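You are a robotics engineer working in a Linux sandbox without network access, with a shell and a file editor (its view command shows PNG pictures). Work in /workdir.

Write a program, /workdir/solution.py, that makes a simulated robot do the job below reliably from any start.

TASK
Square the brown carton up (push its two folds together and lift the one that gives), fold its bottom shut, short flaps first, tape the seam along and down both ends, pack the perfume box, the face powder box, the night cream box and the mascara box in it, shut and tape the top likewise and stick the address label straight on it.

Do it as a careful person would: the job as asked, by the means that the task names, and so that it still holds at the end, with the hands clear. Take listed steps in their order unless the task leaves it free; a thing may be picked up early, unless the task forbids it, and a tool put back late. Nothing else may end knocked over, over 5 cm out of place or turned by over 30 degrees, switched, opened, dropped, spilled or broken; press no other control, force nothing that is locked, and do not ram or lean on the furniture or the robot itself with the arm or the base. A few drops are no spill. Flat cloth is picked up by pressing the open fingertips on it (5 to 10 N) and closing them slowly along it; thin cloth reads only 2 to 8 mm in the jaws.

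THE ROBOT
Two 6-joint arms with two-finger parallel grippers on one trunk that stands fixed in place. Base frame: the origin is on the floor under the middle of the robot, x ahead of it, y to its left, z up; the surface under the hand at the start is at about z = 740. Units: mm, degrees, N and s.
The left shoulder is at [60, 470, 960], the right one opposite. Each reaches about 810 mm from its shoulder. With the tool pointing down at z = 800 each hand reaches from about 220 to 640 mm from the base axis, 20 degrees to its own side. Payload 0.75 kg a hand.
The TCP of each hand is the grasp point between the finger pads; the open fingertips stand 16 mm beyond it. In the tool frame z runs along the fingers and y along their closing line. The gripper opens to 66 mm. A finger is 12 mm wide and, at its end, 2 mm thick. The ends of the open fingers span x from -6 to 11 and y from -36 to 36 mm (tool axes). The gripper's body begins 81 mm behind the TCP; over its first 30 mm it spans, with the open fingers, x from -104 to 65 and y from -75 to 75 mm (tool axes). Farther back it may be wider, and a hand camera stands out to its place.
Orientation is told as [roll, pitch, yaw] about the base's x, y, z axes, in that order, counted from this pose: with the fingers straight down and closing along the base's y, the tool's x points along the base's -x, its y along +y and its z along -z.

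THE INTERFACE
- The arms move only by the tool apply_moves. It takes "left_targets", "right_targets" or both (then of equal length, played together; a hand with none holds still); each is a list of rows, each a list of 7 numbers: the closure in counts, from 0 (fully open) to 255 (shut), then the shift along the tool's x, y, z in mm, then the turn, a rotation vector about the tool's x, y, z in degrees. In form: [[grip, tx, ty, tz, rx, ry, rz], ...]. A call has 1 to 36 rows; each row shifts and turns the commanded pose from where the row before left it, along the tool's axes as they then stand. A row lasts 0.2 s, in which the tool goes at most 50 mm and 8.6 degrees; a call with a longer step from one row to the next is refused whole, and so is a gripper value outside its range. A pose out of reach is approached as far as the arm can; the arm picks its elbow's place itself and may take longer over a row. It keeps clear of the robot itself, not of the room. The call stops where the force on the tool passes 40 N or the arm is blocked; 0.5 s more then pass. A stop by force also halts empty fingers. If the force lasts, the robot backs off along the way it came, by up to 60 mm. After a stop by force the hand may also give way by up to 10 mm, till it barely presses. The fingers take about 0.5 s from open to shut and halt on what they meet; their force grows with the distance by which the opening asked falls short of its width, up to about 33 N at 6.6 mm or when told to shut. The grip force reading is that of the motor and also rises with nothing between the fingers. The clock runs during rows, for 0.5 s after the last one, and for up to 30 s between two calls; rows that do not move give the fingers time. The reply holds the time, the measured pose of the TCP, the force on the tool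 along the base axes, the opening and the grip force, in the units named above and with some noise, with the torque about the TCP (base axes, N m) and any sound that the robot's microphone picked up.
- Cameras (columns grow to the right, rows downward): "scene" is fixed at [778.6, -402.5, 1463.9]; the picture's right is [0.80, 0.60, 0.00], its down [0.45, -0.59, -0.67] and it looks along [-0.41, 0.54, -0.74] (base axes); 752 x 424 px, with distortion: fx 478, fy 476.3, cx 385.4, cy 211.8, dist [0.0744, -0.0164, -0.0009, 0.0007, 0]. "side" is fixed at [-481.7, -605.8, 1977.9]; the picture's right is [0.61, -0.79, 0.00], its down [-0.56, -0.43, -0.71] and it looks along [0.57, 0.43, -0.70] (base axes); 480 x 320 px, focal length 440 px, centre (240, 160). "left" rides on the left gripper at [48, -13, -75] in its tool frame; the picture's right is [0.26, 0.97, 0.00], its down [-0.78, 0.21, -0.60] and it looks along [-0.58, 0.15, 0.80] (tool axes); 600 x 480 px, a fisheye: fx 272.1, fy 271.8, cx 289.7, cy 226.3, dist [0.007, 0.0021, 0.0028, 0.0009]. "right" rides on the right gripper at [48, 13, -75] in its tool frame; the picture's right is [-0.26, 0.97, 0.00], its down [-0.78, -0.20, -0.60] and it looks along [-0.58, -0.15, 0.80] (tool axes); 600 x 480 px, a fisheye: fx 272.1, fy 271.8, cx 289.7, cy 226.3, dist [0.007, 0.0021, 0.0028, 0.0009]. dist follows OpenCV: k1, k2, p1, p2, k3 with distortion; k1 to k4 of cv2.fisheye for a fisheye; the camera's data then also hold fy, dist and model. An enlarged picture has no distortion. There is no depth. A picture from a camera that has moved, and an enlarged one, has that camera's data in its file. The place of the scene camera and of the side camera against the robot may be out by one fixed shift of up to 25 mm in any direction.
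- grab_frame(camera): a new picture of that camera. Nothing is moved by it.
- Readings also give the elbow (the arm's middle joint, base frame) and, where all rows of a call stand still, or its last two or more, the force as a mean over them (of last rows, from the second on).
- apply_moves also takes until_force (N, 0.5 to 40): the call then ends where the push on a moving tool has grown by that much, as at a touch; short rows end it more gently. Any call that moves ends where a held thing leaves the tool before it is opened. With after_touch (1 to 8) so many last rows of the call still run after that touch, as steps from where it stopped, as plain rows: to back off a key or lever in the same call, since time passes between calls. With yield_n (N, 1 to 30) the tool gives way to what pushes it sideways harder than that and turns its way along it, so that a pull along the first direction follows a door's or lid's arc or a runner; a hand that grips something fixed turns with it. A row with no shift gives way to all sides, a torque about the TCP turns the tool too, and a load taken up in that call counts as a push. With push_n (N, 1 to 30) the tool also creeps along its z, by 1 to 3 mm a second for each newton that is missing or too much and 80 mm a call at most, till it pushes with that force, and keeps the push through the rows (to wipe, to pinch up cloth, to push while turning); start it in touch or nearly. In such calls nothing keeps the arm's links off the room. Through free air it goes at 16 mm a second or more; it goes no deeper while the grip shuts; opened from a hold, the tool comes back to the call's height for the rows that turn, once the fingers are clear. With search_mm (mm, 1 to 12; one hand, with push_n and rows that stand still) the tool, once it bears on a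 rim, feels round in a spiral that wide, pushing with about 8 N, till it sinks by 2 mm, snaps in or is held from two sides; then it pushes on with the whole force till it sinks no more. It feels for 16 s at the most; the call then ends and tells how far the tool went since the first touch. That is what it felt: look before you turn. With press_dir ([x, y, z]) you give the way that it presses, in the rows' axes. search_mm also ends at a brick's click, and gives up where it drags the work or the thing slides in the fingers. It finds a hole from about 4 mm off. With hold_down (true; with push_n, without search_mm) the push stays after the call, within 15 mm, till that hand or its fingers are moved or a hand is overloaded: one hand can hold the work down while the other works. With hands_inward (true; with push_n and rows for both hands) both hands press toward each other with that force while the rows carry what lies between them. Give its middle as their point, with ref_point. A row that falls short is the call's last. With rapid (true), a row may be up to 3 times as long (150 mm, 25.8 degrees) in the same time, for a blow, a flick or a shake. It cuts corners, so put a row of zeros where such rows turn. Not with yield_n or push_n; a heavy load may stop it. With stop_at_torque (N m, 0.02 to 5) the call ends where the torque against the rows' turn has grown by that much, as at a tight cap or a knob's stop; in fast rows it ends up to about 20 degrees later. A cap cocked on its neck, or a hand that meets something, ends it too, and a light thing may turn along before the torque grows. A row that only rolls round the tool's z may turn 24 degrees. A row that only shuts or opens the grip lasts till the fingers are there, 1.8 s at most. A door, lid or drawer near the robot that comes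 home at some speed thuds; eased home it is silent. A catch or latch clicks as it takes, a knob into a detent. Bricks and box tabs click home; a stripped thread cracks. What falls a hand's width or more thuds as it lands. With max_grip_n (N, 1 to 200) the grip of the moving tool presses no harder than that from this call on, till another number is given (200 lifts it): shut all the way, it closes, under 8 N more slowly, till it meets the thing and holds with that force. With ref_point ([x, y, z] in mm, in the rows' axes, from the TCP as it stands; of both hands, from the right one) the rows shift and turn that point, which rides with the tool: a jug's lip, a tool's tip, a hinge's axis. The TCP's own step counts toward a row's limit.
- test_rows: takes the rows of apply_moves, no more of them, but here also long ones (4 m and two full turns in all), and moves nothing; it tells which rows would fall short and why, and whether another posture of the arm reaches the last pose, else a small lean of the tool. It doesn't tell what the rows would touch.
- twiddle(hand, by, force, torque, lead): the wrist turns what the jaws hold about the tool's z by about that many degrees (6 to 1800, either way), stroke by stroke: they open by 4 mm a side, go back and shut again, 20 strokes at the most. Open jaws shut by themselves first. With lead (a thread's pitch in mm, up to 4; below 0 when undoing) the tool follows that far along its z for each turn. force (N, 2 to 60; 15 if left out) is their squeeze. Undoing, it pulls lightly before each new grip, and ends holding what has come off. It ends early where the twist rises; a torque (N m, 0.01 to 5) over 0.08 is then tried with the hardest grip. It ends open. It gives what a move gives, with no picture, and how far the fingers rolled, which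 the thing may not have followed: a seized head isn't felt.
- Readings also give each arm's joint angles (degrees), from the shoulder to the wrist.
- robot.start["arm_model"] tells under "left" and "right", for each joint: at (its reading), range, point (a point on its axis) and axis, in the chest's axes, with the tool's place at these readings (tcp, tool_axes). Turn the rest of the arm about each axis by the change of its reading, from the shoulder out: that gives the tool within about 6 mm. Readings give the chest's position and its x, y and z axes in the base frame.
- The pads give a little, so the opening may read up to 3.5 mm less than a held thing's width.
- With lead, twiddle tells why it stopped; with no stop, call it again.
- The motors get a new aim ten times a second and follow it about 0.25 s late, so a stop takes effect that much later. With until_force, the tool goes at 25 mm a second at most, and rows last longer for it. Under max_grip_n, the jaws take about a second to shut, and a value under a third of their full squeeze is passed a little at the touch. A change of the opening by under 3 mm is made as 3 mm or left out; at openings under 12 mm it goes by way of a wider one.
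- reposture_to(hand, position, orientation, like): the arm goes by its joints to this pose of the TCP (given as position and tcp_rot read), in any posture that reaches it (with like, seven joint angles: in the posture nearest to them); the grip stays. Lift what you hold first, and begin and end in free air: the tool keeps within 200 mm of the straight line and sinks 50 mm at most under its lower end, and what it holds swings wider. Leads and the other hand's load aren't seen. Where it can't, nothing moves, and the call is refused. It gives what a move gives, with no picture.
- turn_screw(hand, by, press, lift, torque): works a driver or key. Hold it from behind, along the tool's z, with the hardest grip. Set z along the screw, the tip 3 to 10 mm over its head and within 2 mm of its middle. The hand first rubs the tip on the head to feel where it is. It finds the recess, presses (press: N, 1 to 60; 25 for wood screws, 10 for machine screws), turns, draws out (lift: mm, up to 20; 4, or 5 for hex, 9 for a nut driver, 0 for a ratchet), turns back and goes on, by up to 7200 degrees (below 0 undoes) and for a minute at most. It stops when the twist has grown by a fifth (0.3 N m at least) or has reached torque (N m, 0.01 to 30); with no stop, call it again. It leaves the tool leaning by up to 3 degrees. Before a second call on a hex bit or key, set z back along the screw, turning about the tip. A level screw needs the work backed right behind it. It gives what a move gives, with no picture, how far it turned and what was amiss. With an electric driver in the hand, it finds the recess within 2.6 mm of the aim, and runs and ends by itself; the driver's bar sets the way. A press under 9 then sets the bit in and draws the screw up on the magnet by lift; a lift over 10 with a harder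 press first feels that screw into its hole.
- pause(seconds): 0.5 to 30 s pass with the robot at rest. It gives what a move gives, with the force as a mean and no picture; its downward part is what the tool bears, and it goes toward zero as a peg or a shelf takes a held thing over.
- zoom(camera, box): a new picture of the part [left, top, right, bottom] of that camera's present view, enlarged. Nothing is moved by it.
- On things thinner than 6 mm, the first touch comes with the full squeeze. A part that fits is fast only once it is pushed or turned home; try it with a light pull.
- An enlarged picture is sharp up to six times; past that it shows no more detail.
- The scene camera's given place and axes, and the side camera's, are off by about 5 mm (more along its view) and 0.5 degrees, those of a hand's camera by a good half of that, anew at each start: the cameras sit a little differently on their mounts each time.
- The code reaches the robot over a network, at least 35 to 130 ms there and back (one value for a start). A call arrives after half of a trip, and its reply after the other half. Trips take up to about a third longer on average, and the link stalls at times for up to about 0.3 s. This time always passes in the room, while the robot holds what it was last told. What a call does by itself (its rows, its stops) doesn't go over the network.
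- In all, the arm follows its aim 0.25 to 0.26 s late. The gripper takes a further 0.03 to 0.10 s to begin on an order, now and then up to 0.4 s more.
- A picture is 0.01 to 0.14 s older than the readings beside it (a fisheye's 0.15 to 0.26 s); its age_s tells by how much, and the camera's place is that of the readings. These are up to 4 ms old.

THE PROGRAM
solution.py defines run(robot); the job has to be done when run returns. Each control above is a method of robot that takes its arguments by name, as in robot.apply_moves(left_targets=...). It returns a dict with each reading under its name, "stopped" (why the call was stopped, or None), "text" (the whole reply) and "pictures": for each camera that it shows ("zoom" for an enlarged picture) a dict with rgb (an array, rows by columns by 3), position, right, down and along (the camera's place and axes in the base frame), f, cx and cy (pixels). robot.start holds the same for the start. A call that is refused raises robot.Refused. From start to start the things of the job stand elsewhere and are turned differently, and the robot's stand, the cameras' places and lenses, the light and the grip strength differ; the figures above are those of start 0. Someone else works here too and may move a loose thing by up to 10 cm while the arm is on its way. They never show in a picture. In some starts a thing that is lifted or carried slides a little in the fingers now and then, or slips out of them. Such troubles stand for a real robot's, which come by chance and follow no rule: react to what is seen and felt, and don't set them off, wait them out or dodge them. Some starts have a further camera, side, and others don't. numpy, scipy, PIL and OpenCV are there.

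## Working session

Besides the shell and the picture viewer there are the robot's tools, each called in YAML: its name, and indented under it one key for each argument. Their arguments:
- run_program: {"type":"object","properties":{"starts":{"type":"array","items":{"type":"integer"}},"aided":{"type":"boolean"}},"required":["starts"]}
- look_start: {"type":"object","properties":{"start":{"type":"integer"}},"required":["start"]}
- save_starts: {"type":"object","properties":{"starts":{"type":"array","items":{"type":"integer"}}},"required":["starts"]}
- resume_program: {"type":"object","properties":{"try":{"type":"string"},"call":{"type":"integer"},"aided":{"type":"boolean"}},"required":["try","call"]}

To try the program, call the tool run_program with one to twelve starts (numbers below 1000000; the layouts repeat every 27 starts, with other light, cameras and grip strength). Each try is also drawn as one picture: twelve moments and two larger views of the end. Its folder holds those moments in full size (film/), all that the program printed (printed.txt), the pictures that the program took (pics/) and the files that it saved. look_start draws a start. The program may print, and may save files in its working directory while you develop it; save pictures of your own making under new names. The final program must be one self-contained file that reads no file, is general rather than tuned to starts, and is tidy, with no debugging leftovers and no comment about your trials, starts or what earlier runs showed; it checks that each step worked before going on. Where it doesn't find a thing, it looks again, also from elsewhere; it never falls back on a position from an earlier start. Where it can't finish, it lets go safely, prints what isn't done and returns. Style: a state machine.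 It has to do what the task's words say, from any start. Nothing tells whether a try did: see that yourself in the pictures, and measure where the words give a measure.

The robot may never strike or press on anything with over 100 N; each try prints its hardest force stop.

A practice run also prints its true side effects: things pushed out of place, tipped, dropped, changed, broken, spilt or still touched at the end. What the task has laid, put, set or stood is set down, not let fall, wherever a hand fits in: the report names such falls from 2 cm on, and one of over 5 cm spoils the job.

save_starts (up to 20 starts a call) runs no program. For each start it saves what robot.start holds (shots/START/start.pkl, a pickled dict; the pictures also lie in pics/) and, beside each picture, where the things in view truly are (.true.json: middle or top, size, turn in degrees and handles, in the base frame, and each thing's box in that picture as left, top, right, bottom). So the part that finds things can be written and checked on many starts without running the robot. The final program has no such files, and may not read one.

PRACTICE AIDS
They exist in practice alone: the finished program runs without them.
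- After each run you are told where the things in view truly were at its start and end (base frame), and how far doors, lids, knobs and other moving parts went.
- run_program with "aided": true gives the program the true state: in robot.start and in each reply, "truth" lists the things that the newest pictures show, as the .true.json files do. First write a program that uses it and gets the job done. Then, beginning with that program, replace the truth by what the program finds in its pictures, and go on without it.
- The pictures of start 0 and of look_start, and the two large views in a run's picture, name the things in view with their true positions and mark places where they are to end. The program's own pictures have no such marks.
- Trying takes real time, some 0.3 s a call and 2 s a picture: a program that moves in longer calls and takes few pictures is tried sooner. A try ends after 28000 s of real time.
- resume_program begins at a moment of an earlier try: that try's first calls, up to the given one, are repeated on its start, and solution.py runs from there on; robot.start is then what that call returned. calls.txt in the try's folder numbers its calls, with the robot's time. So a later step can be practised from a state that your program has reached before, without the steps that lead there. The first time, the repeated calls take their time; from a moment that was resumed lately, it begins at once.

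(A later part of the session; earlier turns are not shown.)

```bash
cd /workdir; sed -n 1,420p dev/p_6job.py
```

```text
# ---------------------------------------------------------------- the job

BACK_TO = {"square": "drag"}      # where to take up the job again after a state has failed


class Job:
    """The state machine: each state does one step, checks it and names the next state."""

    def __init__(self, robot):
        self.rig = Rig(robot)
        self.left, self.right = self.rig.arms
        self.room = Room(self.rig)
        self.scout = Scout(self.rig, self.room)
        self.state = "survey"
        self.troubles, self.strokes = Counter(), 0
        self.holding = dict.fromkeys(self.rig.arms)

    def advance(self):
        state = self.state
        try:
            self.state = getattr(self, state)()
        except Trouble as why:
            print("%s: %s" % (state, why))
            self.troubles[state] += 1
            if self.troubles[state] > 3: raise  # DEV
            self.state = BACK_TO.get(state, state)
            self.back_off()

    def back_off(self):
        """After a step that failed, get both hands free and off the work."""
        for arm in self.rig.arms:
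            name = self.holding[arm]
            if name in BOXES:
                self.note_box(name, lying((*arm.pose.p[:2], 0)))
            self.holding[arm], self.room.carried[arm] = None, np.zeros((0, 4))
            if arm.pose.p[2] < TABLE + 260:
                if arm.grip > 200:
                    self.rig.set_grip({arm: opening(arm.width + 14)})
                self.rig.move(arm, arm.pose.back(35), arm.pose.back(35).shifted(40 * EZ), step=15)

    def take_up(self, arm, name, hand, height):
        """Lift the thing that the hand has gripped at this pose."""
        thing = self.room.blocks.pop(name)
        self.holding[arm] = name
        self.room.carried[arm] = placed(hand.inv(), thinned(balls_of(getattr(thing, "blocks", [thing])), 18))
        self.rig.move(arm, hand.shifted(height * EZ), step=15)

    def let_go(self, arm, width, *ways):
        self.rig.set_grip({arm: opening(width)})
        self.holding[arm], self.room.carried[arm] = None, np.zeros((0, 4))
        self.rig.move(arm, *ways, step=15)

    # ---- finding out where things are

    def survey(self):
        self.room.blocks.update(things=Block(Pose((700, 0, TABLE)), (1000, 3000, 200)),
                                poster=Block(Pose((880, 0, 900)), (400, 3000, 400)), wall=wall_beyond(620))
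        round_carton, beside = self.scout.survey()
        self.flat, shares = calibrate(self.rig.arms, round_carton)
        print("flat", self.flat, shares.min())  # DEV
        for arm in self.rig.arms:
            arm.q_goal = arm.q + arm.offset
            if sum(s.arm is arm and share > 0.6 for s, share in zip(round_carton, shares)) < 6:
                raise Trouble("the pictures of the flat carton do not agree")
        self.sights = round_carton + beside
        for s in self.sights:
            s.place()
        return "find_things"

    def find_things(self):
        sights, blocks = self.sights, self.room.blocks
        edge, end = table_ends(sights)
        area = vec(edge + 8, end - 1080), vec(520, 1070)

        def sure(name, found, least):
            print(name, found[0], round(found[1], 2))  # DEV
            if found[1] < least:
                raise Trouble("the %s is not to be seen" % name)
            return found[0]

        self.gun = lying(sure("tape gun", find_gun(sights, area), 0.3), GUN_Z)
        self.label = sure("label", find_label(sights, area), 0.25)
        known = {"carton": flat_carton(lying(self.flat)), "gun": gun_blocks(self.gun),
                 "feeder": [feeder_block(self.label), Block(lying(self.label, LABEL_Z), LABEL + 4)]}
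        self.boxes = {}
        for name in BOXES:
            self.boxes[name] = lying(sure(name, find_box(name, sights, sum(known.values(), []), area), 0.5))
            known[name] = [box_block(name, place_of(self.boxes[name]))]
        del blocks["things"], blocks["poster"]
        blocks.update(clutter=Clutter(sights, sum(known.values(), []), edge, end), gun=Group(known["gun"]),
                      feeder=Group(known["feeder"]), wall=wall_beyond(end))
        self.plan = Plan(self.rig, self.room, edge, self.flat, self.gun)
        blocks.update({name: known[name][0] for name in BOXES}, carton=Group(known["carton"]))
        self.sights = []
        return "clear"

    def note_box(self, name, foot):
        self.boxes[name] = foot
        self.room.blocks[name] = box_block(name, place_of(foot), foot.p[2])

    def search_box(self, name):
        """Look for a box round where it was last seen, then all over the table."""
        blocks, last = self.room.blocks, self.boxes[name].p
        others = [box_block(n, place_of(self.boxes[n])) for n in self.boxes if n != name]
        others += blocks["gun"].blocks + blocks["feeder"].blocks
        blocks[name] = Block(Pose(last), (260, 260, 100))
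        sights = []
        for targets in ([last], [(x, y, TABLE) for y in (-220, 50, 300, 500) for x in (400, 560)]):
            for target in targets:
                arm = self.left if target[1] > 30 else self.right
                sights += self.scout.look_round([arm], target, ((10, 150), (35, 100), (35, -150)), 280)
            corner, extent = (last[:2] - 170, (340, 340)) if len(targets) == 1 else ((self.plan.edge, -400), (480, 1080))
            place, share = find_box(name, sights, others + blocks["carton"].blocks, (vec(corner), vec(extent)))
            print("   search", name, place, share)  # DEV
            if share > 0.5:
                return self.note_box(name, lying(place))
        raise Trouble("the %s is not to be seen" % name)

    def measure_carton(self, sights, shape, guess, spread):
        """Fit the carton's shape to the pictures, and keep clear of it from now on."""
        x, share, error = fit(sights, shape, guess, spread, "card", (16, 10, 6, 3))
        print("   carton", x, round(share, 2), error)  # DEV
        if share < 0.75:
            x, share, error = fit(sights, shape, search_carton(sights, shape, guess), spread, "card", (16, 10, 6, 3))
            print("   carton searched", x, round(share, 2), error)  # DEV
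        if share < 0.6 or error[:3].max() > 3:
            raise Trouble("the carton is not as it should be")
        self.room.blocks["carton"] = Group(shape(x))
        return x

    # ---- handling the boxes

    def take_box(self, arm, name, grips):
        """Pick a box up with the best of these grips; returns that one's number."""
        for _ in range(3):
            foot = self.boxes[name]
            rank = self.room.enter(arm, [head_on(foot @ grip, 90) for grip in grips], OPEN, (name, "table", "carton"))
            place, share, _ = fit_box(name, [self.scout.shot(arm)], place_of(foot), foot.p[2])
            print("   box", name, place - place_of(foot), round(share, 2))  # DEV
            if share > 0.45:
                break
            self.search_box(name)
        else:
            raise Trouble("the %s does not stay in sight" % name)
        self.note_box(name, lying(place, foot.p[2]))
        hand = self.boxes[name] @ grips[rank]
        self.rig.settle({arm: hand.back(38)})
        self.rig.move(arm, hand, step=10)
        self.rig.set_grip({arm: SHUT}, 12)
        self.check_held(arm, name)
        self.take_up(arm, name, hand, 50)
        return rank

    def check_held(self, arm, name):
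        if not -6 < arm.width - BOXES[name][1][1] < 3:
            raise Trouble("the %s is not in the %s hand" % (name, arm.name))

    def set_box(self, arm, name, foot, grip, height=45.0):
        """Set the held box down with its foot at this pose."""
        hand = foot @ grip
        self.room.enter(arm, [from_above(hand, height)], None)
        self.rig.settle({arm: hand.shifted(0.25 * height * EZ)}, 2.0)
        self.rig.move(arm, hand.shifted(-EZ), step=5)
        self.check_held(arm, name)
        self.let_go(arm, BOXES[name][1][1] + 14, hand.back(25), hand.back(25).shifted((height - 15) * EZ))
        self.note_box(name, foot)

    def relay_place(self, name, lean):
        """Where on the flat carton the right hand can set a box so that the left one reaches it."""
        feet = [Pose(lying(self.flat) @ vec(x, y, 11), rot(90 * EZ)) for x in (-70, 0, 70) for y in range(-125, 126, 25)]
        return max(feet, key=lambda foot: min(self.right.slack(foot @ box_grip(name, lean)),
                                              self.left.slack(foot @ box_grip(name, 30, 180))))

    def clear(self):
        """Take a box that is in the way, or out of the left hand's reach, toward a place where it can wait."""
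        for name in sorted(BOXES, key=lambda n: -self.boxes[n].p[1]):
            foot = self.boxes[name]
            if foot.p[2] == TABLE and min(self.plan.waiting_room(name, place_of(foot))) > 3:
                continue
            reach = max(self.left.slack(foot @ box_grip(name, 42, turn)) for turn in box_turns(name))
            arm = self.left if reach > 20 else self.right
            facing = bearing(arm, foot.p) - place_of(foot)[2]
            ways = list(product((0, 15, 30, 42), sorted(box_turns(name), key=lambda turn: abs(wrap(turn - facing)))))
            if arm is self.right:
                ways = [(lean, turn) for lean, turn in ways if arm.slack(self.relay_place(name, lean) @ box_grip(name, lean)) > 15]
            self.scout.park(self.right if arm is self.left else self.left)
            lean, _ = ways[self.take_box(arm, name, [box_grip(name, *way) for way in ways])]
            goal = lying(self.plan.waiting_place(name, lean)) if arm is self.left else self.relay_place(name, lean)
            self.set_box(arm, name, goal, box_grip(name, lean))
            return "clear"
        return "drag"

    # ---- squaring the carton up

    def drag(self):
        """Slide the flat carton to where there is room to square it."""
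        sights = self.scout.look_round(self.rig.arms, (*self.flat[:2], TABLE), [(25, 110)], 320)
        place = max((find_flat(s) for s in sights), key=lambda found: found[2])[0]
        self.flat = self.measure_carton(sights, lambda x: flat_carton(lying(x)), turn_to_slit(sights, place), (10, 10, 5))
        stops = self.plan.drag_stops(self.flat)
        self.strokes += 1
        if np.abs((stops[-1] - stops[0]) * (1, 1, 3)).max() < 3 + self.strokes:
            self.strokes = 0
            return "square"
        if self.strokes > 12:
            raise Trouble("the flat carton does not follow the fingers")
        goal = next((stop for stop in stops[1:] if np.abs((stop - self.flat) * (1, 1, 3)).max() > 18), stops[-1])
        self.stroke(self.flat, self.flat + (goal - self.flat) / (int(abs(goal[2] - self.flat[2]) / 60) + 1))
        return "drag"

    def stroke(self, start, end):
        """Press two fingertips on the flat carton and move it; a single one can only shift it."""
        rig, tracks = self.rig, {}
        offsets = {self.left: vec(-26, 97, 0), self.right: -100 * rot(bearing(self.right, (start + end) / 2) * EZ) @ EX}
        slack = {arm: min(map(arm.slack, dragging(arm, start, end, offsets[arm], 13))) for arm in rig.arms}
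        if min(slack.values()) < 10:
            offsets, end = {max(slack, key=slack.get): np.zeros(3)}, vec(*self.plan.square[:2], start[2])
        for arm, offset in offsets.items():
            options = [dragging(arm, start, end, offset, lean) for lean in (13, 3)]
            tracks[arm] = options[self.room.enter(arm, [from_above(t[0], 40) + t[1:] for t in options], SHUT)]
        rig.move_all({arm: [track[0].shifted(4 * EZ)] for arm, track in tracks.items()}, 12)
        rig.play({arm: track[:1] * 3 + track[1:] + track[-1:] for arm, track in tracks.items()},
                 pushes={arm: [(-newtons * EZ, TIP) for newtons in (2, 4, 5)]
                         + [(5 * (unit(b.p - a.p) - EZ), TIP) for a, b in zip(track, track[1:])]
                         for arm, track in tracks.items()})
        print("   stroke", start, end, *[(arm.pose.p - track[-1].p, arm.force) for arm, track in tracks.items()])  # DEV
        self.flat, self.room.blocks["carton"] = end, Group(flat_carton(lying(end)))
        rig.move_all({arm: [track[-1].shifted(d * EZ) for d in (4, 40)] for arm, track in tracks.items()}, 15)

    def square(self):
        """Push the carton's folds together and lift the right one, till its walls have been past square."""
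        rig, frame, left, right = self.rig, lying(self.flat), self.left, self.right
        tips = dict(zip(rig.arms, FOLD_TIPS))
        harder = 1.3 if self.troubles["square"] else 1.0

        def hands(key=SQUARING[0], **where):
            return {arm: frame @ pose for arm, pose in zip(rig.arms, squaring(key, **where))}

        def tips_at(axis):
            return vec([(frame.inv() @ arm.pose @ tips[arm])[axis] for arm in rig.arms])

        def press(keys, least=0.0, **where):
            forces = {left: [(0, -max(harder * key[1], least), -3) for key in keys],
                      right: [(0, harder * key[1], -key[2]) for key in keys]}
            rig.play({arm: [hands(key, **where)[arm] for key in keys] for arm in rig.arms},
                     pushes={arm: [(frame.R @ force, tips[arm]) for force in forces[arm]] for arm in rig.arms})

        slack, outside = (2, 0, *SQUARING[0][2:]), hands(folds=(177, -176))
        for arm, width in ((left, 0), (right, FOLD_JAWS)):
            self.room.enter(arm, [from_above(outside[arm]) + [hands(key)[arm] for key in SQUARING]], opening(width))
        rig.settle({arm: pose.shifted(14 * EZ) for arm, pose in outside.items()}, 1.5)
        rig.play({arm: sample(arm.goal, [pose] * 3, 4) for arm, pose in outside.items()},
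                 pushes={arm: (-6 * EZ, tips[arm]) for arm in rig.arms})
        where = dict(rests=tips_at(2), folds=tips_at(1)[1] + vec(342, 0))
        if np.any(where["rests"] > (8, 13)):
            raise Trouble("a finger has landed on the carton")
        for newtons in (3, 5, 7, 9, 11, 13):
            rig.move(left, hands(**where)[left], step=2, push=(frame.R @ (0, -newtons, -3), CORNER))
            if np.ptp(tips_at(1)) < 345:
                break
        press(stepped([slack, SQUARING[0]], 8), newtons + 1, **where)
        print("   met", newtons, where, tips_at(1), tips_at(2))  # DEV
        if np.ptp(tips_at(1)) < 330:
            raise Trouble("a finger has slipped off its fold")
        where["folds"] = tips_at(1)
        press(stepped(SQUARING[:3], 6) + SQUARING[2:3], **where)
        print("   16", np.hypot(np.ptp(tips_at(1)), np.ptp(tips_at(2))) - np.ptp(where["folds"]), tips_at(2))  # DEV
        press(stepped(SQUARING[2:4], 6) + SQUARING[3:4], **where)
        closer = np.ptp(where["folds"]) - np.hypot(np.ptp(tips_at(1)), np.ptp(tips_at(2)))
        print("   closer", closer, tips_at(2))  # DEV
        if not 5 < closer < 24:
            press(stepped([SQUARING[3], SQUARING[0], slack], 8), **where)
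            raise Trouble("the carton did not give")
        press(stepped(SQUARING[3:], 5) + SQUARING[-1:], **where)
        print("   top", tips_at(1), tips_at(2)); tell()  # DEV
        self.overbend(frame, where["folds"][0])
        return "stand_up"

    def overbend(self, frame, fold):
        """Let the left hand take the carton over from above and press it far past square, so that it springs back to it."""
        rig, left, right = self.rig, self.left, self.right

        def press(keys):
            rig.play({left: [frame @ overbending(key, fold) for key in keys]},
                     pushes={left: [(frame.R @ (0, along, -down), TIP) for _, along, down, _ in keys]})

        rig.move(left, *[frame @ pose for pose in round_the_top(fold)], step=15)
        press(stepped([(104, 0, 0, 25), (104, 0, 0, 0), OVERBENDING[0]], 4))
        tell("L on")  # DEV
        rig.move(right, right.goal.back(15), right.goal.back(60), step=10)
        tell("R off")  # DEV
        press(stepped(OVERBENDING[:4], 5))
        print("   over", frame.inv() @ left.pose @ vec(10, 0, 16)); tell()  # DEV
        press(stepped(OVERBENDING[3:], 5))
        self.room.blocks["carton"] = Group(flat_carton(frame, 86))

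    def stand_up(self):
        """Take the carton by its upper bottom flap and stand it on its top flaps."""
        rig, right = self.rig, self.right
        sights = self.scout.look_round(rig.arms, lying(self.flat) @ vec(0, 70, 70), [(30, 110), (50, 170, 30)], 320)
        x = self.measure_carton(sights, lambda x: carton_blocks(lying_middle(lying(x), x[3]), x[3], (x[4], 0, 0, 0)),
                                (*self.flat, 85, 0), (12, 12, 6, 15, 3))
        self.flat, shear = x[:3], x[3]
        if shear < 75:
            raise Trouble("the carton has not stayed square")
        middle, grip = lying_middle(lying(x), shear), held_wall(shear) @ lifting_grip(x[4])
        hand = middle @ grip
        before = hand.shifted(45 * middle.R[:, 2])
        self.room.enter(right, [from_above(before, 50) + [hand, hand.shifted(130 * EZ)]], opening(36), ("carton", "table", "deck"))
        rig.settle({right: before})
        rig.move(right, hand, step=10)
        rig.set_grip({right: SHUT})
        self.check_flap(right)
        self.take_up(right, "carton", hand, 130)
        tell('hanging')  # DEV
        self.carton = lying(self.plan.station, TABLE + ON_FLAPS)
        stood = self.carton @ grip
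        self.room.enter(right, [from_above(stood, 90)], None)
        self.check_flap(right)
        tell('hanging')  # DEV
        rig.move(right, stood, step=8)
        tell('stood')  # DEV
        self.let_go(right, 24, stood.shifted(50 * EZ))
        self.room.blocks["carton"] = Group(carton_blocks(self.carton))
        self.stance, self.shear, self.flaps = Pose(ON_FLAPS * EZ), shear, np.zeros(4)
        return "crease_flaps"

    @staticmethod
    def check_flap(arm):
        print("   flap", arm.width)  # DEV
        if not 0.8 < arm.width < 7:
            raise Trouble("the flap is not in the %s hand" % arm.name)

    # ---- shutting the carton

    @property
    def turned(self):
        """Whether the carton has been turned over, so that its top flaps are the open ones."""
        return self.stance.p[2] < ON_FLAPS

    def see_carton(self, arms, views=((30, 110), (55, 170, 30)), spread=12):
        """Measure where the carton is, and how its flaps stand."""
        sights = self.scout.look_round(arms, self.carton @ (30 * EZ), views, 330)
        x = self.measure_carton(sights, lambda x: carton_blocks(lying(x) @ self.stance, x[3], x[4:], [90 * self.turned] * 4),
                                (*place_of(self.carton @ self.stance.inv()), self.shear, *self.flaps), (10, 10, 5, 3, *[spread] * 4))
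        self.carton, self.shear, self.flaps = lying(x) @ self.stance, x[3], x[4:]
        check_carton(self)  # DEV

    def press(self, rows):
        """Play rows of a pose and a push of the fingertips, both in the carton's frame."""
        self.rig.play({arm: [self.carton @ pose for pose, _ in steps] for arm, steps in rows.items()},
                      pushes={arm: [(self.carton.R @ force, TIP) for _, force in steps] for arm, steps in rows.items()})

    def enter(self, arm, poses, grip):
        """Go to the first of these poses of the carton's frame, so that the arm can follow them all."""
        self.room.enter(arm, [[self.carton @ pose for pose in poses]], grip)

    def move(self, arm, *poses, **options):
        self.rig.move(arm, *[self.carton @ pose for pose in poses], **options)

    def push_flap(self, arm, hand, which, keys):
        """Push a flap through keys of angle, distance and force, while the other hand's grip takes the sideways push."""
        holder = self.right if arm is self.left else self.left
        tips, forces = zip(*[(self.carton @ hand(angle, off), self.carton.R @ into_flap(which, angle, newtons))
                             for angle, off, newtons in stepped(keys, 5)])
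        self.rig.play({arm: list(tips), holder: [holder.goal]},
                      pushes={arm: [(force, TIP) for force in forces],
                              holder: [(force * (-1, -1, 0), holder.goal.inv() @ tip @ TIP) for tip, force in zip(tips, forces)]})

    def note_flaps(self, *angles):
        self.flaps = vec(angles)
        self.room.blocks["carton"] = Group(carton_blocks(self.carton, self.shear, angles, [90 * self.turned] * 4))

    def crease_flaps(self):
        """Bend each short flap between the fingers; a push on them as they are would shear the carton flat."""
        rig, left = self.rig, self.left
        self.see_carton(rig.arms)
        for which in (NEAR, FAR):
            if self.flaps[which] > SPRUNG - 5:
                continue
            angles = np.r_[np.linspace(self.flaps[which], CREASED, 9), np.linspace(CREASED, SPRUNG, 4)]
            grips = [creasing(which, angle, self.shear) for angle in angles]
            self.enter(left, [grips[0].back(55), *grips, grips[-1].back(55)], opening(40))
            self.move(left, grips[0], step=10)
            rig.set_grip({left: SHUT})
            self.check_flap(left)
            self.carton = lying(self.plan.station + (0, 0, (90 - self.shear) / 2), self.carton.p[2])
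            self.move(left, grips[0], step=5, turn=2)
            self.press({left: [(grip, -2 * EZ) for grip in grips]})
            report(self, "creased")  # DEV
            self.let_go(left, 26, self.carton @ grips[-1].back(55))
            self.note_flaps(*np.where(np.arange(4) == which, SPRUNG, self.flaps))
        return "fold_short_flaps"

    def fold_short_flaps(self):
        """Fold both short flaps at once, then hold both down with the left hand."""
        rig, left, right = self.rig, self.left, self.right
        self.see_carton(rig.arms)
        self.carton, self.shear = self.carton @ Pose(R=rot((self.shear - 90) / 2 * EZ)), 90.0
        hands = {left: (FAR, on_far_flap, OPEN), right: (NEAR, on_near_flap, SHUT)}
        keys = {}
        for arm, (which, hand, grip) in hands.items():
            start = self.flaps[which]
            self.enter(arm, from_above(hand(start, 22), 45) + [hand(a) for a in (start, 50, 105)], grip)
            self.move(arm, hand(start, 22), step=15)
            keys[arm] = [(start, 8, 0), (start, 0, 0), *[(max(a, start), 0, n) for a, n in FOLDING]]
        rig.settle({arm: self.carton @ hand(self.flaps[which], 8) for arm, (which, hand, _) in hands.items()}, 1.5)
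        self.press({arm: [(hand(angle, off), into_flap(which, angle, newtons)) for angle, off, newtons in stepped(keys[arm], 4)]
                    for arm, (which, hand, _) in hands.items()})
        report(self, "short")  # DEV
        self.press({left: [(on_far_flap(92, 0, back), -vec(1, 0, down)) for back, down in stepped([(0, 1), (13, 2), (13, 4)], 5)]})
        report(self, "slid")  # DEV
        self.move(right, on_near_flap(92, 12), on_near_flap(92, 12).back(70), step=12)
        report(self, "R off")  # DEV
        self.note_flaps(self.flaps[RIGHT], 90, self.flaps[LEFT], 90)
        return "fold_long_flaps"

    def fold_long_flaps(self):
```

```bash
cd /workdir; sed -n 420,700p dev/p_6job.py; cat dev/std.txt dev/stubs.py dev/mk.sh dev/mj.sh dev/mockjob.py dev/mock.py
```

```text
    def fold_long_flaps(self):
        """Fold the right flap far enough to keep the short ones down, then the left one, and hold both with the right hand."""
        rig, left, right = self.rig, self.left, self.right
        start, leans = self.flaps[RIGHT], (60, 55, 50, 45)
        choices = [[flap_grip(RIGHT, angle, lean=lean) for angle in (start, 38, 65)] for lean in leans]
        rank = self.room.enter(right, [[self.carton @ pose for pose in [grips[0].back(65), *grips]] for grips in choices], opening(30))
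        lean, grips = leans[rank], choices[rank]
        self.move(right, grips[0], step=10)
        rig.set_grip({right: SHUT})
        self.check_flap(right)
        self.move(right, *[flap_grip(RIGHT, angle, lean=lean) for angle in np.linspace(start, 38, 5)], turn=3)
        report(self, "right 38")  # DEV
        rig.move(left, left.goal.shifted(15 * EZ), left.goal.shifted(95 * EZ), step=12)
        start = self.flaps[LEFT]
        self.note_flaps(38, 88, start, 88)
        self.enter(left, from_above(on_left_flap(start, 22), 45) + [on_left_flap(a) for a in (start, 45, 90)], SHUT)
        self.move(left, on_left_flap(start, 22), step=15)
        self.push_flap(left, on_left_flap, LEFT, [(start, 22, 0), (start, 0, 0), *[(a, 0, n) for a, n in BENDING], (90, 0, 7)])
        report(self, "left 90")  # DEV
        self.move(right, *[flap_grip(RIGHT, angle, lean=lean) for angle in (52, 65, 52, 38)], turn=3)
        self.carton = self.carton.shifted((right.pose.p - right.goal.p) * (1, 1, 0))
        self.let_go(right, 18, right.goal.back(70))
        report(self, "R out")  # DEV
        self.note_flaps(34, 90, 90, 90)
        self.enter(right, [straddling(22).back(30)] + [straddling(a) for a in (22, 45, 70, 90)], OPEN)
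        self.move(right, straddling(22), step=12)
        keys = stepped([(22, 0), (45, 1), (70, 6), (90, 14), (90, 14)], 5)
        self.press({right: [(straddling(angle), -newtons * EZ) for angle, newtons in keys]})
        rig.move(left, left.goal.back(20), left.goal.back(70), step=15)
        report(self, "held")  # DEV
        self.note_flaps(90, 90, 90, 90)
        return "take_gun"

    # ---- taping

    def note_gun(self, pose):
        self.gun, self.room.blocks["gun"] = pose, Group(gun_blocks(pose))

    def take_gun(self):
        """Grip the tape gun as it lies, roll it upright and see how it sits in the fingers."""
        rig, left = self.rig, self.left
        self.see_carton([left], ((30, 110), (55, 170, 30), (45, 60, -30)), 3)
        for _ in range(3):
            hands = [gun @ GUN_GRIP for gun in gun_rising(self.gun, self.plan.slide(self.gun)) + [gun_aloft(self.gun)]]
            self.room.enter(left, [from_above(hands[0], 110) + hands[1:]], opening(58), ("gun", "table", "clutter"))
            place, share, _ = fit_gun([self.scout.shot(left)], place_of(self.gun))
            print("   gun", place - place_of(self.gun), round(share, 2))  # DEV
            if share > 0.5:
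                break
            self.search_gun()
        else:
            raise Trouble("the tape gun does not stay in sight")
        self.note_gun(lying(place, GUN_Z))
        hands = [gun @ GUN_GRIP for gun in gun_rising(self.gun, self.plan.slide(self.gun)) + [gun_aloft(self.gun)]]
        rig.settle({left: hands[0].shifted(52 * EZ)})
        rig.move(left, hands[0], step=10)
        rig.set_grip({left: SHUT})
        self.check_gun()
        self.take_up(left, "gun", hands[0], 0)
        rig.play({left: hands[1:-1]})
        left.load = GUN_LOAD
        rig.move(left, hands[-1], step=15, turn=4)
        self.gun_grip = GUN_GRIP
        self.see_gun()
        return "tape"

    def search_gun(self):
        sights = self.scout.look_round([self.left], self.gun @ vec(90, 0, 0), ((10, 150), (30, 100), (25, -150)), 330)
        place, share = find_gun(sights, (self.gun.p[:2] - 150, vec(450, 350)))
        if share < 0.3:
            raise Trouble("the tape gun is not to be seen")
        self.note_gun(lying(place, GUN_Z))

    def check_gun(self):
        if not 18 < self.left.width < 26:
            raise Trouble("the tape gun is not in the hand")

    def see_gun(self):
        """Measure the hand's pose on the gun that it holds."""
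        self.check_gun()
        sight = self.scout.shot(self.left)
        hand = self.left.pose

        def grip(x):
            return self.gun_grip @ Pose(x[:3], rot(x[3:]))

        x, share, error = fit([sight], lambda x: gun_reds(hand @ grip(x).inv()), np.zeros(6), (3, 0.3, 2, 1, 5, 2), "red", (10, 6, 3), 4.0, "not red")
        print("   in hand", x, round(share, 2), error)  # DEV
        if share > 0.4:
            self.gun_grip = grip(x)

    def roll(self, *keys, step=5.0):
        """Take the gun's roller through these keys, keeping it on the seam; returns where it has got to."""
        left, roller = self.left, self.gun_grip.inv() @ ROLLER
        for *place, along, up in keys:
            self.move(left, gun_at(*place).shifted(self.steering * EY) @ self.gun_grip, step=step, turn=3,
                      push=(self.carton.R @ (along, 0, up), roller))
            self.check_gun()
            reached = self.carton.inv() @ left.pose @ roller
            self.steering = np.clip(self.steering - 0.6 * reached[1], -12, 12)
            gunrep(self, vec(*place, along, up).round())  # DEV
        return reached

    def tape(self):
        """Lay the tape up the near end, along the seam and down the far end, and cut it; it rips off the roll as it is laid."""
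        rig, left, right = self.rig, self.left, self.right
        hands = [gun_at(*key) @ self.gun_grip for key in TAPING]
        self.enter(left, hands, None)
        self.see_gun()
        self.steering = 0.0
        rig.heard.clear()
        self.move(left, gun_at(*TAPING[1]) @ self.gun_grip, step=12)
        rig.settle({left: left.goal}, 1.5)
        self.roll(*UP_THE_END)
        self.roll(*ONTO_THE_LID)
        rig.move(right, right.goal.shifted(15 * EZ), step=5)
        self.move(right, beside_seam().shifted(15 * EZ), beside_seam().shifted(10 * EZ), step=15)
        self.press({right: [(beside_seam().shifted(up * EZ), -newtons * EZ) for up, newtons in stepped([(10, 0), (0, 0), (0, 18)], 3)]})
        self.roll(*ALONG_THE_SEAM, step=7)
        self.roll(*OVER_THE_EDGE, step=4)
        for depth in range(18, 90, 7):
            if self.roll((ENDS, LID - depth, *OVER_THE_EDGE[-1][2:]), step=3)[2] < LID - LEG + 8:
                break
        self.roll(*CUTTING)
        print("   heard", rig.heard)  # DEV
        self.move(left, gun_at(ENDS + 40, LID + 60, 60) @ self.gun_grip, step=15)
        rig.move(right, right.goal.shifted(20 * EZ), right.goal.shifted(20 * EZ).back(60), step=12)
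        return "put_gun_back"

    def put_gun_back(self):
        rig, left = self.rig, self.left
        self.see_gun()
        hands = [gun @ self.gun_grip for gun in gun_rising(self.gun, self.plan.slide(self.gun)) + [gun_aloft(self.gun)]][::-1]
        self.room.enter(left, [hands], None, ("table", "clutter"))
        rig.move(left, hands[1].shifted(12 * EZ), step=15, turn=4)
        rig.move(left, hands[1], step=4)
        left.load = (0.0, np.zeros(3))
        rig.play({left: hands[1:]})
        self.let_go(left, 50, hands[-1].shifted(80 * EZ))
        self.note_gun(self.gun)
        return "take_label" if self.turned else "tip_over"

    # ---- turning the carton over and packing it

    def tip_over(self):
        """Take the carton between both hands and lay it on its far end."""
        rig = self.rig
        self.see_carton(rig.arms, spread=3)
        start = place_of(self.carton)
        frames = [lying(start + share * (self.plan.turning - start)) @ tipping(share) for share in np.linspace(0, 1, 33)]
        for arm in rig.arms:
            self.room.enter(arm, [[frames[0] @ tongs(arm, 30), *[frame @ tongs(arm) for frame in frames[::4]]]], OPEN)
        rig.settle({arm: frames[0] @ tongs(arm, 8) for arm in rig.arms}, 1.5)

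        def carry(steps):
            rig.play({arm: [frame @ tongs(arm, off) for frame, off, _ in steps] for arm in rig.arms},
                     pushes={arm: [(-arm.side * newtons * frame.R[:, 1], TIP) for frame, _, newtons in steps] for arm in rig.arms})

        carry([(frames[0], *key) for key in stepped([(8, 0), (0, 0), (0, 12)], 4)])
        print("   tongs", [frames[0].inv() @ arm.pose @ TIP for arm in rig.arms])  # DEV
        if abs(np.linalg.norm(self.left.pose @ TIP - self.right.pose @ TIP) - WIDTH - 2 * CARD) > 12:
            raise Trouble("the carton is not between the hands")
        carry([(frame, 0, 12) for frame in frames + frames[-1:]])
        print("   tongs", [frames[-1].inv() @ arm.pose @ TIP for arm in rig.arms])  # DEV
        carry([(frames[-1], *key) for key in stepped([(0, 12), (0, 0), (30, 0)], 4)])
        self.stance = righting(0)
        self.carton = lying(self.plan.turning) @ self.stance
        self.note_flaps(0, 0, 0, 0)
        return "set_upright"

    def set_upright(self):
        """Take the carton by a top flap and stand it on its bottom."""
        rig, left = self.rig, self.left
        self.see_carton(rig.arms, ((30, 110), (45, 170, 30)))
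        start, grip = place_of(self.carton @ self.stance.inv()), righting_grip(self.flaps[LEFT])
        hands = [lying(start + share * (self.plan.station - start)) @ righting(share) @ grip for share in np.linspace(0, 1, 33)]
        self.room.enter(left, [[hands[0].back(50), *hands[::4]]], opening(40))
        rig.move(left, hands[0], step=10)
        rig.set_grip({left: SHUT})
        self.check_flap(left)
        rig.play({left: hands})
        self.check_flap(left)
        self.stance = Pose(ON_BOTTOM * EZ)
        self.carton = lying(self.plan.station) @ self.stance
        self.move(left, grip, push=(-2 * EZ, TIP))
        report(self, "upright")  # DEV
        self.note_flaps(*self.flaps)
        self.spread_flaps()
        return "pack"

    def spread_flaps(self):
        """Bend both long flaps outward, to make room for the hand; the left hand has hold of the left one."""
        left, right, start = self.left, self.right, self.flaps[RIGHT]
        self.enter(right, from_above(spreading(start, 18), 55) + [spreading(angle) for angle in (start, WIDE, SPREAD)], SHUT)
        self.move(right, spreading(start, 18), step=12)
        self.push_flap(right, spreading, RIGHT, [(start, 18, 0), (start, 0, 0), *[(-a, 0, -n) for a, n in BENDING[:-1]], (SPREAD, 0, -3)])
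        report(self, "right out")  # DEV
        self.press({left: [(righting_grip(angle), -2 * EZ) for angle in np.linspace(self.flaps[LEFT], SPREAD - 10, 18)]})
        report(self, "left out")  # DEV
        easing = np.linspace(0, 1, 10)
        self.press({left: [(righting_grip(angle), 0 * EZ) for angle in SPREAD + easing * (WIDE - SPREAD)],
                    right: [(spreading(SPREAD + t * (WIDE - SPREAD), 12 * t), 0 * EZ) for t in easing]})
        self.move(right, spreading(WIDE, 12).shifted(50 * EZ), step=12)
        self.let_go(left, 30, self.carton @ righting_grip(WIDE).back(70))
        self.note_flaps(WIDE, 0, WIDE, 0)

    def pack(self):
        """Put the next box into the carton."""
        name = next((name for name in PACKING if name in self.boxes), None)
        if name is None:
            return "crease_flaps"
        along, z, lean, shift = PACKING[name]
        if len(self.boxes) == len(BOXES):
            self.see_carton(self.rig.arms)
        self.take_box(self.left, name, [box_grip(name, lean, turn, shift) for turn in box_turns(name)])
        self.set_box(self.left, name, self.carton @ Pose((along, 0, z)), box_grip(name, lean, 0, shift), 135 - z)
        del self.boxes[name], self.room.blocks[name]
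        return "pack"

    # ---- the label

    def take_label(self):
        """Pinch the edge of the label that stands off the feeder, and peel it up."""
        rig, right = self.rig, self.right
        self.see_carton([self.left], spread=3)
        sights = self.scout.look_round([right], (*self.label[:2], LABEL_Z), ((15, 150), (30, 100)), 210)
        place, share, _ = fit_label(sights, self.label)
        print("   label", place - self.label, round(share, 2))  # DEV
        self.label, label = place, lying(place, LABEL_Z)
        ways = [(lean, azimuth, roll) for lean in (18, 26) for azimuth in (0, 25, -20) for roll in (1, -1)]
        paths = [[*head_on(label @ label_grip(*way), 50), label @ label_grip(*way, 45)] for way in ways]
        rank = self.room.enter(right, paths, opening(24), ("feeder",))
        self.label_way, (before, hand, lifted) = ways[rank][1:], paths[rank]
        rig.settle({right: hand.back(25)})
        rig.move(right, hand, step=6)
        labelrep(self, "at")  # DEV
        rig.set_grip({right: SHUT})
        labelrep(self, "shut")  # DEV
        rig.move(right, hand.shifted(10 * EZ), step=3)
        labelrep(self, "up 10")  # DEV
        rig.move(right, lifted, step=6)
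        labelrep(self, "up")  # DEV
        return "stick_label"

    def stick_label(self):
        """Lay the label's far edge on the lid, press it on with the left hand and slide the right one out."""
        rig, left, right = self.rig, self.left, self.right
        hands = {height: LABEL_PLACE @ label_grip(27, *self.label_way, height) for height in (60, 22, 5)}
        self.enter(right, [*hands.values(), hands[5].back(50)], None)
        rig.settle({right: self.carton @ hands[22]})
        labelrep(self, "over")  # DEV
        self.move(right, hands[5], step=3)
        labelrep(self, "down")  # DEV
        self.enter(left, [LABEL_PLACE @ on_label(-10, height) for height in (60, 0)], opening(36))
        rig.settle({left: self.carton @ LABEL_PLACE @ on_label(-10, 14)})
        self.press({left: [(LABEL_PLACE @ on_label(-10, height), -newtons * EZ) for height, newtons in stepped([(14, 0), (0, 0), (0, 10)], 4)]})
        labelrep(self, "pressed")  # DEV
        rig.set_grip({right: opening(6)})
        labelrep(self, "open")  # DEV
        self.move(right, hands[5].back(50), step=4)
        labelrep(self, "out")  # DEV
        self.move(left, LABEL_PLACE @ on_label(-10, 50), step=10)
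        labelrep(self, "L off")  # DEV
        return "done"
def before(j): j.troubles.clear()
def after(j):
    global END
    if j.troubles.total(): END=j.state
    tell()
_sag=Arm.sag; Arm.sag=lambda s,q,push=None:_sag(s,q)
#!/bin/bash
# mk.sh < experiment : builds solution.py from the parts, the harness and stdin
cd /workdir; cat dev/core.py $(ls dev/p_*.py 2>/dev/null) dev/harness.py - > solution.py; python3 -m py_compile solution.py
#!/bin/bash
# mj.sh run : mock the current solution.py (checks that need physics are disabled)
cd /workdir; cp solution.py /tmp/keep.py; sed -i 's/^\( *\)raise Trouble("\(the carton did not give\|a finger has\).*/\1pass/; s/if not 5 < closer < 24:/if False:/' solution.py; timeout ${T:-100} python3 -u dev/mockjob.py $1 2>&1 | cut -c1-200; cp /tmp/keep.py solution.py
"""mock the job from a recorded survey with perception stubbed"""
import sys,os; sys.path.insert(0,'/workdir/dev'); import mock,time,pickle,numpy as np; os.makedirs('/tmp/mock',exist_ok=True); os.chdir('/tmp/mock')
run=sys.argv[1]; n=int(run.split('start')[1])%27
M=mock.load(); G=M.__getitem__; r=mock.Mock(M,n); vec=G('vec')
O={}; exec(open('/workdir/dev/ol.py').read(),O); S,A=O['shots'](run,'survey')
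flat=vec(list(map(float,[l for l in open('/workdir/runs/%s/printed.txt'%run) if l.startswith('flat')][0].split('[')[1].split(']')[0].split())))
def before(j):
    j.flat=flat; j.sights=S; j.room.blocks.update(things=None,poster=None); j.find_things(); j.state='clear'
    M['fit_box']=lambda name,s,g,z=0:(g,1,0); M['find_flat']=lambda s:(j.flat,0,1); M['turn_to_slit']=lambda s,p:p
    M['fit']=lambda s,shape,g,*a,**k:(vec(g),1,vec(g)*0); M['Sight']=lambda p,a:None
    G('Job').check_held=lambda *a:None; G('Job').check_flap=G('Job').check_gun=lambda *a:None
    exec(open('/workdir/dev/stubs.py').read(),M)
M['before']=before; M['snapshot']=lambda j:None; M['gunrep']=M['tell']=M['report']=M['check_carton']=lambda *a,**k:None; M['after']=lambda j:None; M['run'](r)
"""Kinematic stand-in for the robot: catches coding errors and unreachable poses. usage: mock.py START"""
import sys,pickle,json,glob,os,runpy,numpy as np
from scipy.spatial.transform import Rotation
def things(s):
    T={}
    for f in glob.glob('/workdir/shots/%d/pics/*.true.json'%s)+glob.glob('/workdir/runs/*_start%d/pics/00[0-9]_*.true.json'%s):
        for t in json.load(open(f))['things']: T.setdefault(t['name'],t)
    return T
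class Mock:
    class Refused(Exception): pass
    def __init__(s,M,n):
        s.M=M; s.start=pickle.load(open('/workdir/shots/%d/start.pkl'%n,'rb')); s.truth=list(things(n).values()); s.start['truth']=s.truth
        s.arms={k:M['Arm'](k,s.start) for k in('left','right')}; s.t=0; s.calls=0; s.pics=0; s.held={k:0 for k in s.arms}
    def reply(s):
        r={'time_s':round(s.t,1),'stopped':None,'text':'','pictures':{}}; s.calls+=1
        for k,a in s.arms.items():
            q=a.q_aim+a.sag(a.q_aim); P=a.fk(q)
            r.update({k+'_position':P.p.tolist(),k+'_tcp_rot':Rotation.from_matrix(P.R@s.M['TOOL_DOWN']).as_euler('xyz',degrees=True).tolist(),k+'_joint angles':np.insert(q,2,0).tolist(),
              k+'_width':max(s.held[k],66*(1-a.grip/255)),k+'_contact_force':[0,0,0],k+'_moment':[0,0,0],k+'_grasp_force':0})
        return r
    def apply_moves(s,left_targets=None,right_targets=None,**o):
        if left_targets and right_targets: assert len(left_targets)==len(right_targets)
        for k,rows in(('left',left_targets),('right',right_targets)):
            a=s.arms[k]
            for r in rows or []:
                assert len(rows)<=36 and 0<=r[0]<=255 and np.linalg.norm(r[1:4])<=50 and np.linalg.norm(r[4:])<=8.6,r
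                a.aim=a.aim@s.M['Pose'](r[1:4],s.M['rot'](r[4:])); a.q_aim,miss=a.ik(a.aim,a.q_aim); a.grip=r[0]
                if miss>2 and not os.environ.get('QUIET'): print('MOCK: row falls short',k,round(miss),a.q_aim.round())
        s.t+=.2*len(left_targets or right_targets)+.6; return s.reply()
    def pause(s,seconds): assert seconds>=.5; s.t+=seconds; return s.reply()
    def reposture_to(s,hand,position,orientation,like):
        a=s.arms[hand]; a.q_aim=np.delete(like,2); a.aim=a.fk(a.q_aim); s.t+=2; return s.reply()
    def grab_frame(s,camera): s.pics+=1; s.calls+=1; return {'pictures':{camera:s.start['pictures'][camera]},'truth':s.truth}
    def zoom(s,camera,box): s.pics+=1; s.calls+=1; return {'pictures':{'zoom':s.start['pictures'][camera]},'truth':s.truth}
def load():
    M={'__name__':'sol'}; exec(compile(open('/workdir/solution.py').read(),'/workdir/solution.py','exec'),M); M['end']=lambda:None; return M
if __name__=='__main__':
    os.makedirs('/tmp/mock',exist_ok=True); os.chdir('/tmp/mock')
    for n in map(int,sys.argv[1:]):
        M=load(); r=Mock(M,n); M['run'](r); print('mock',n,'time',round(r.t),'calls',r.calls,'pictures',r.pics)
```

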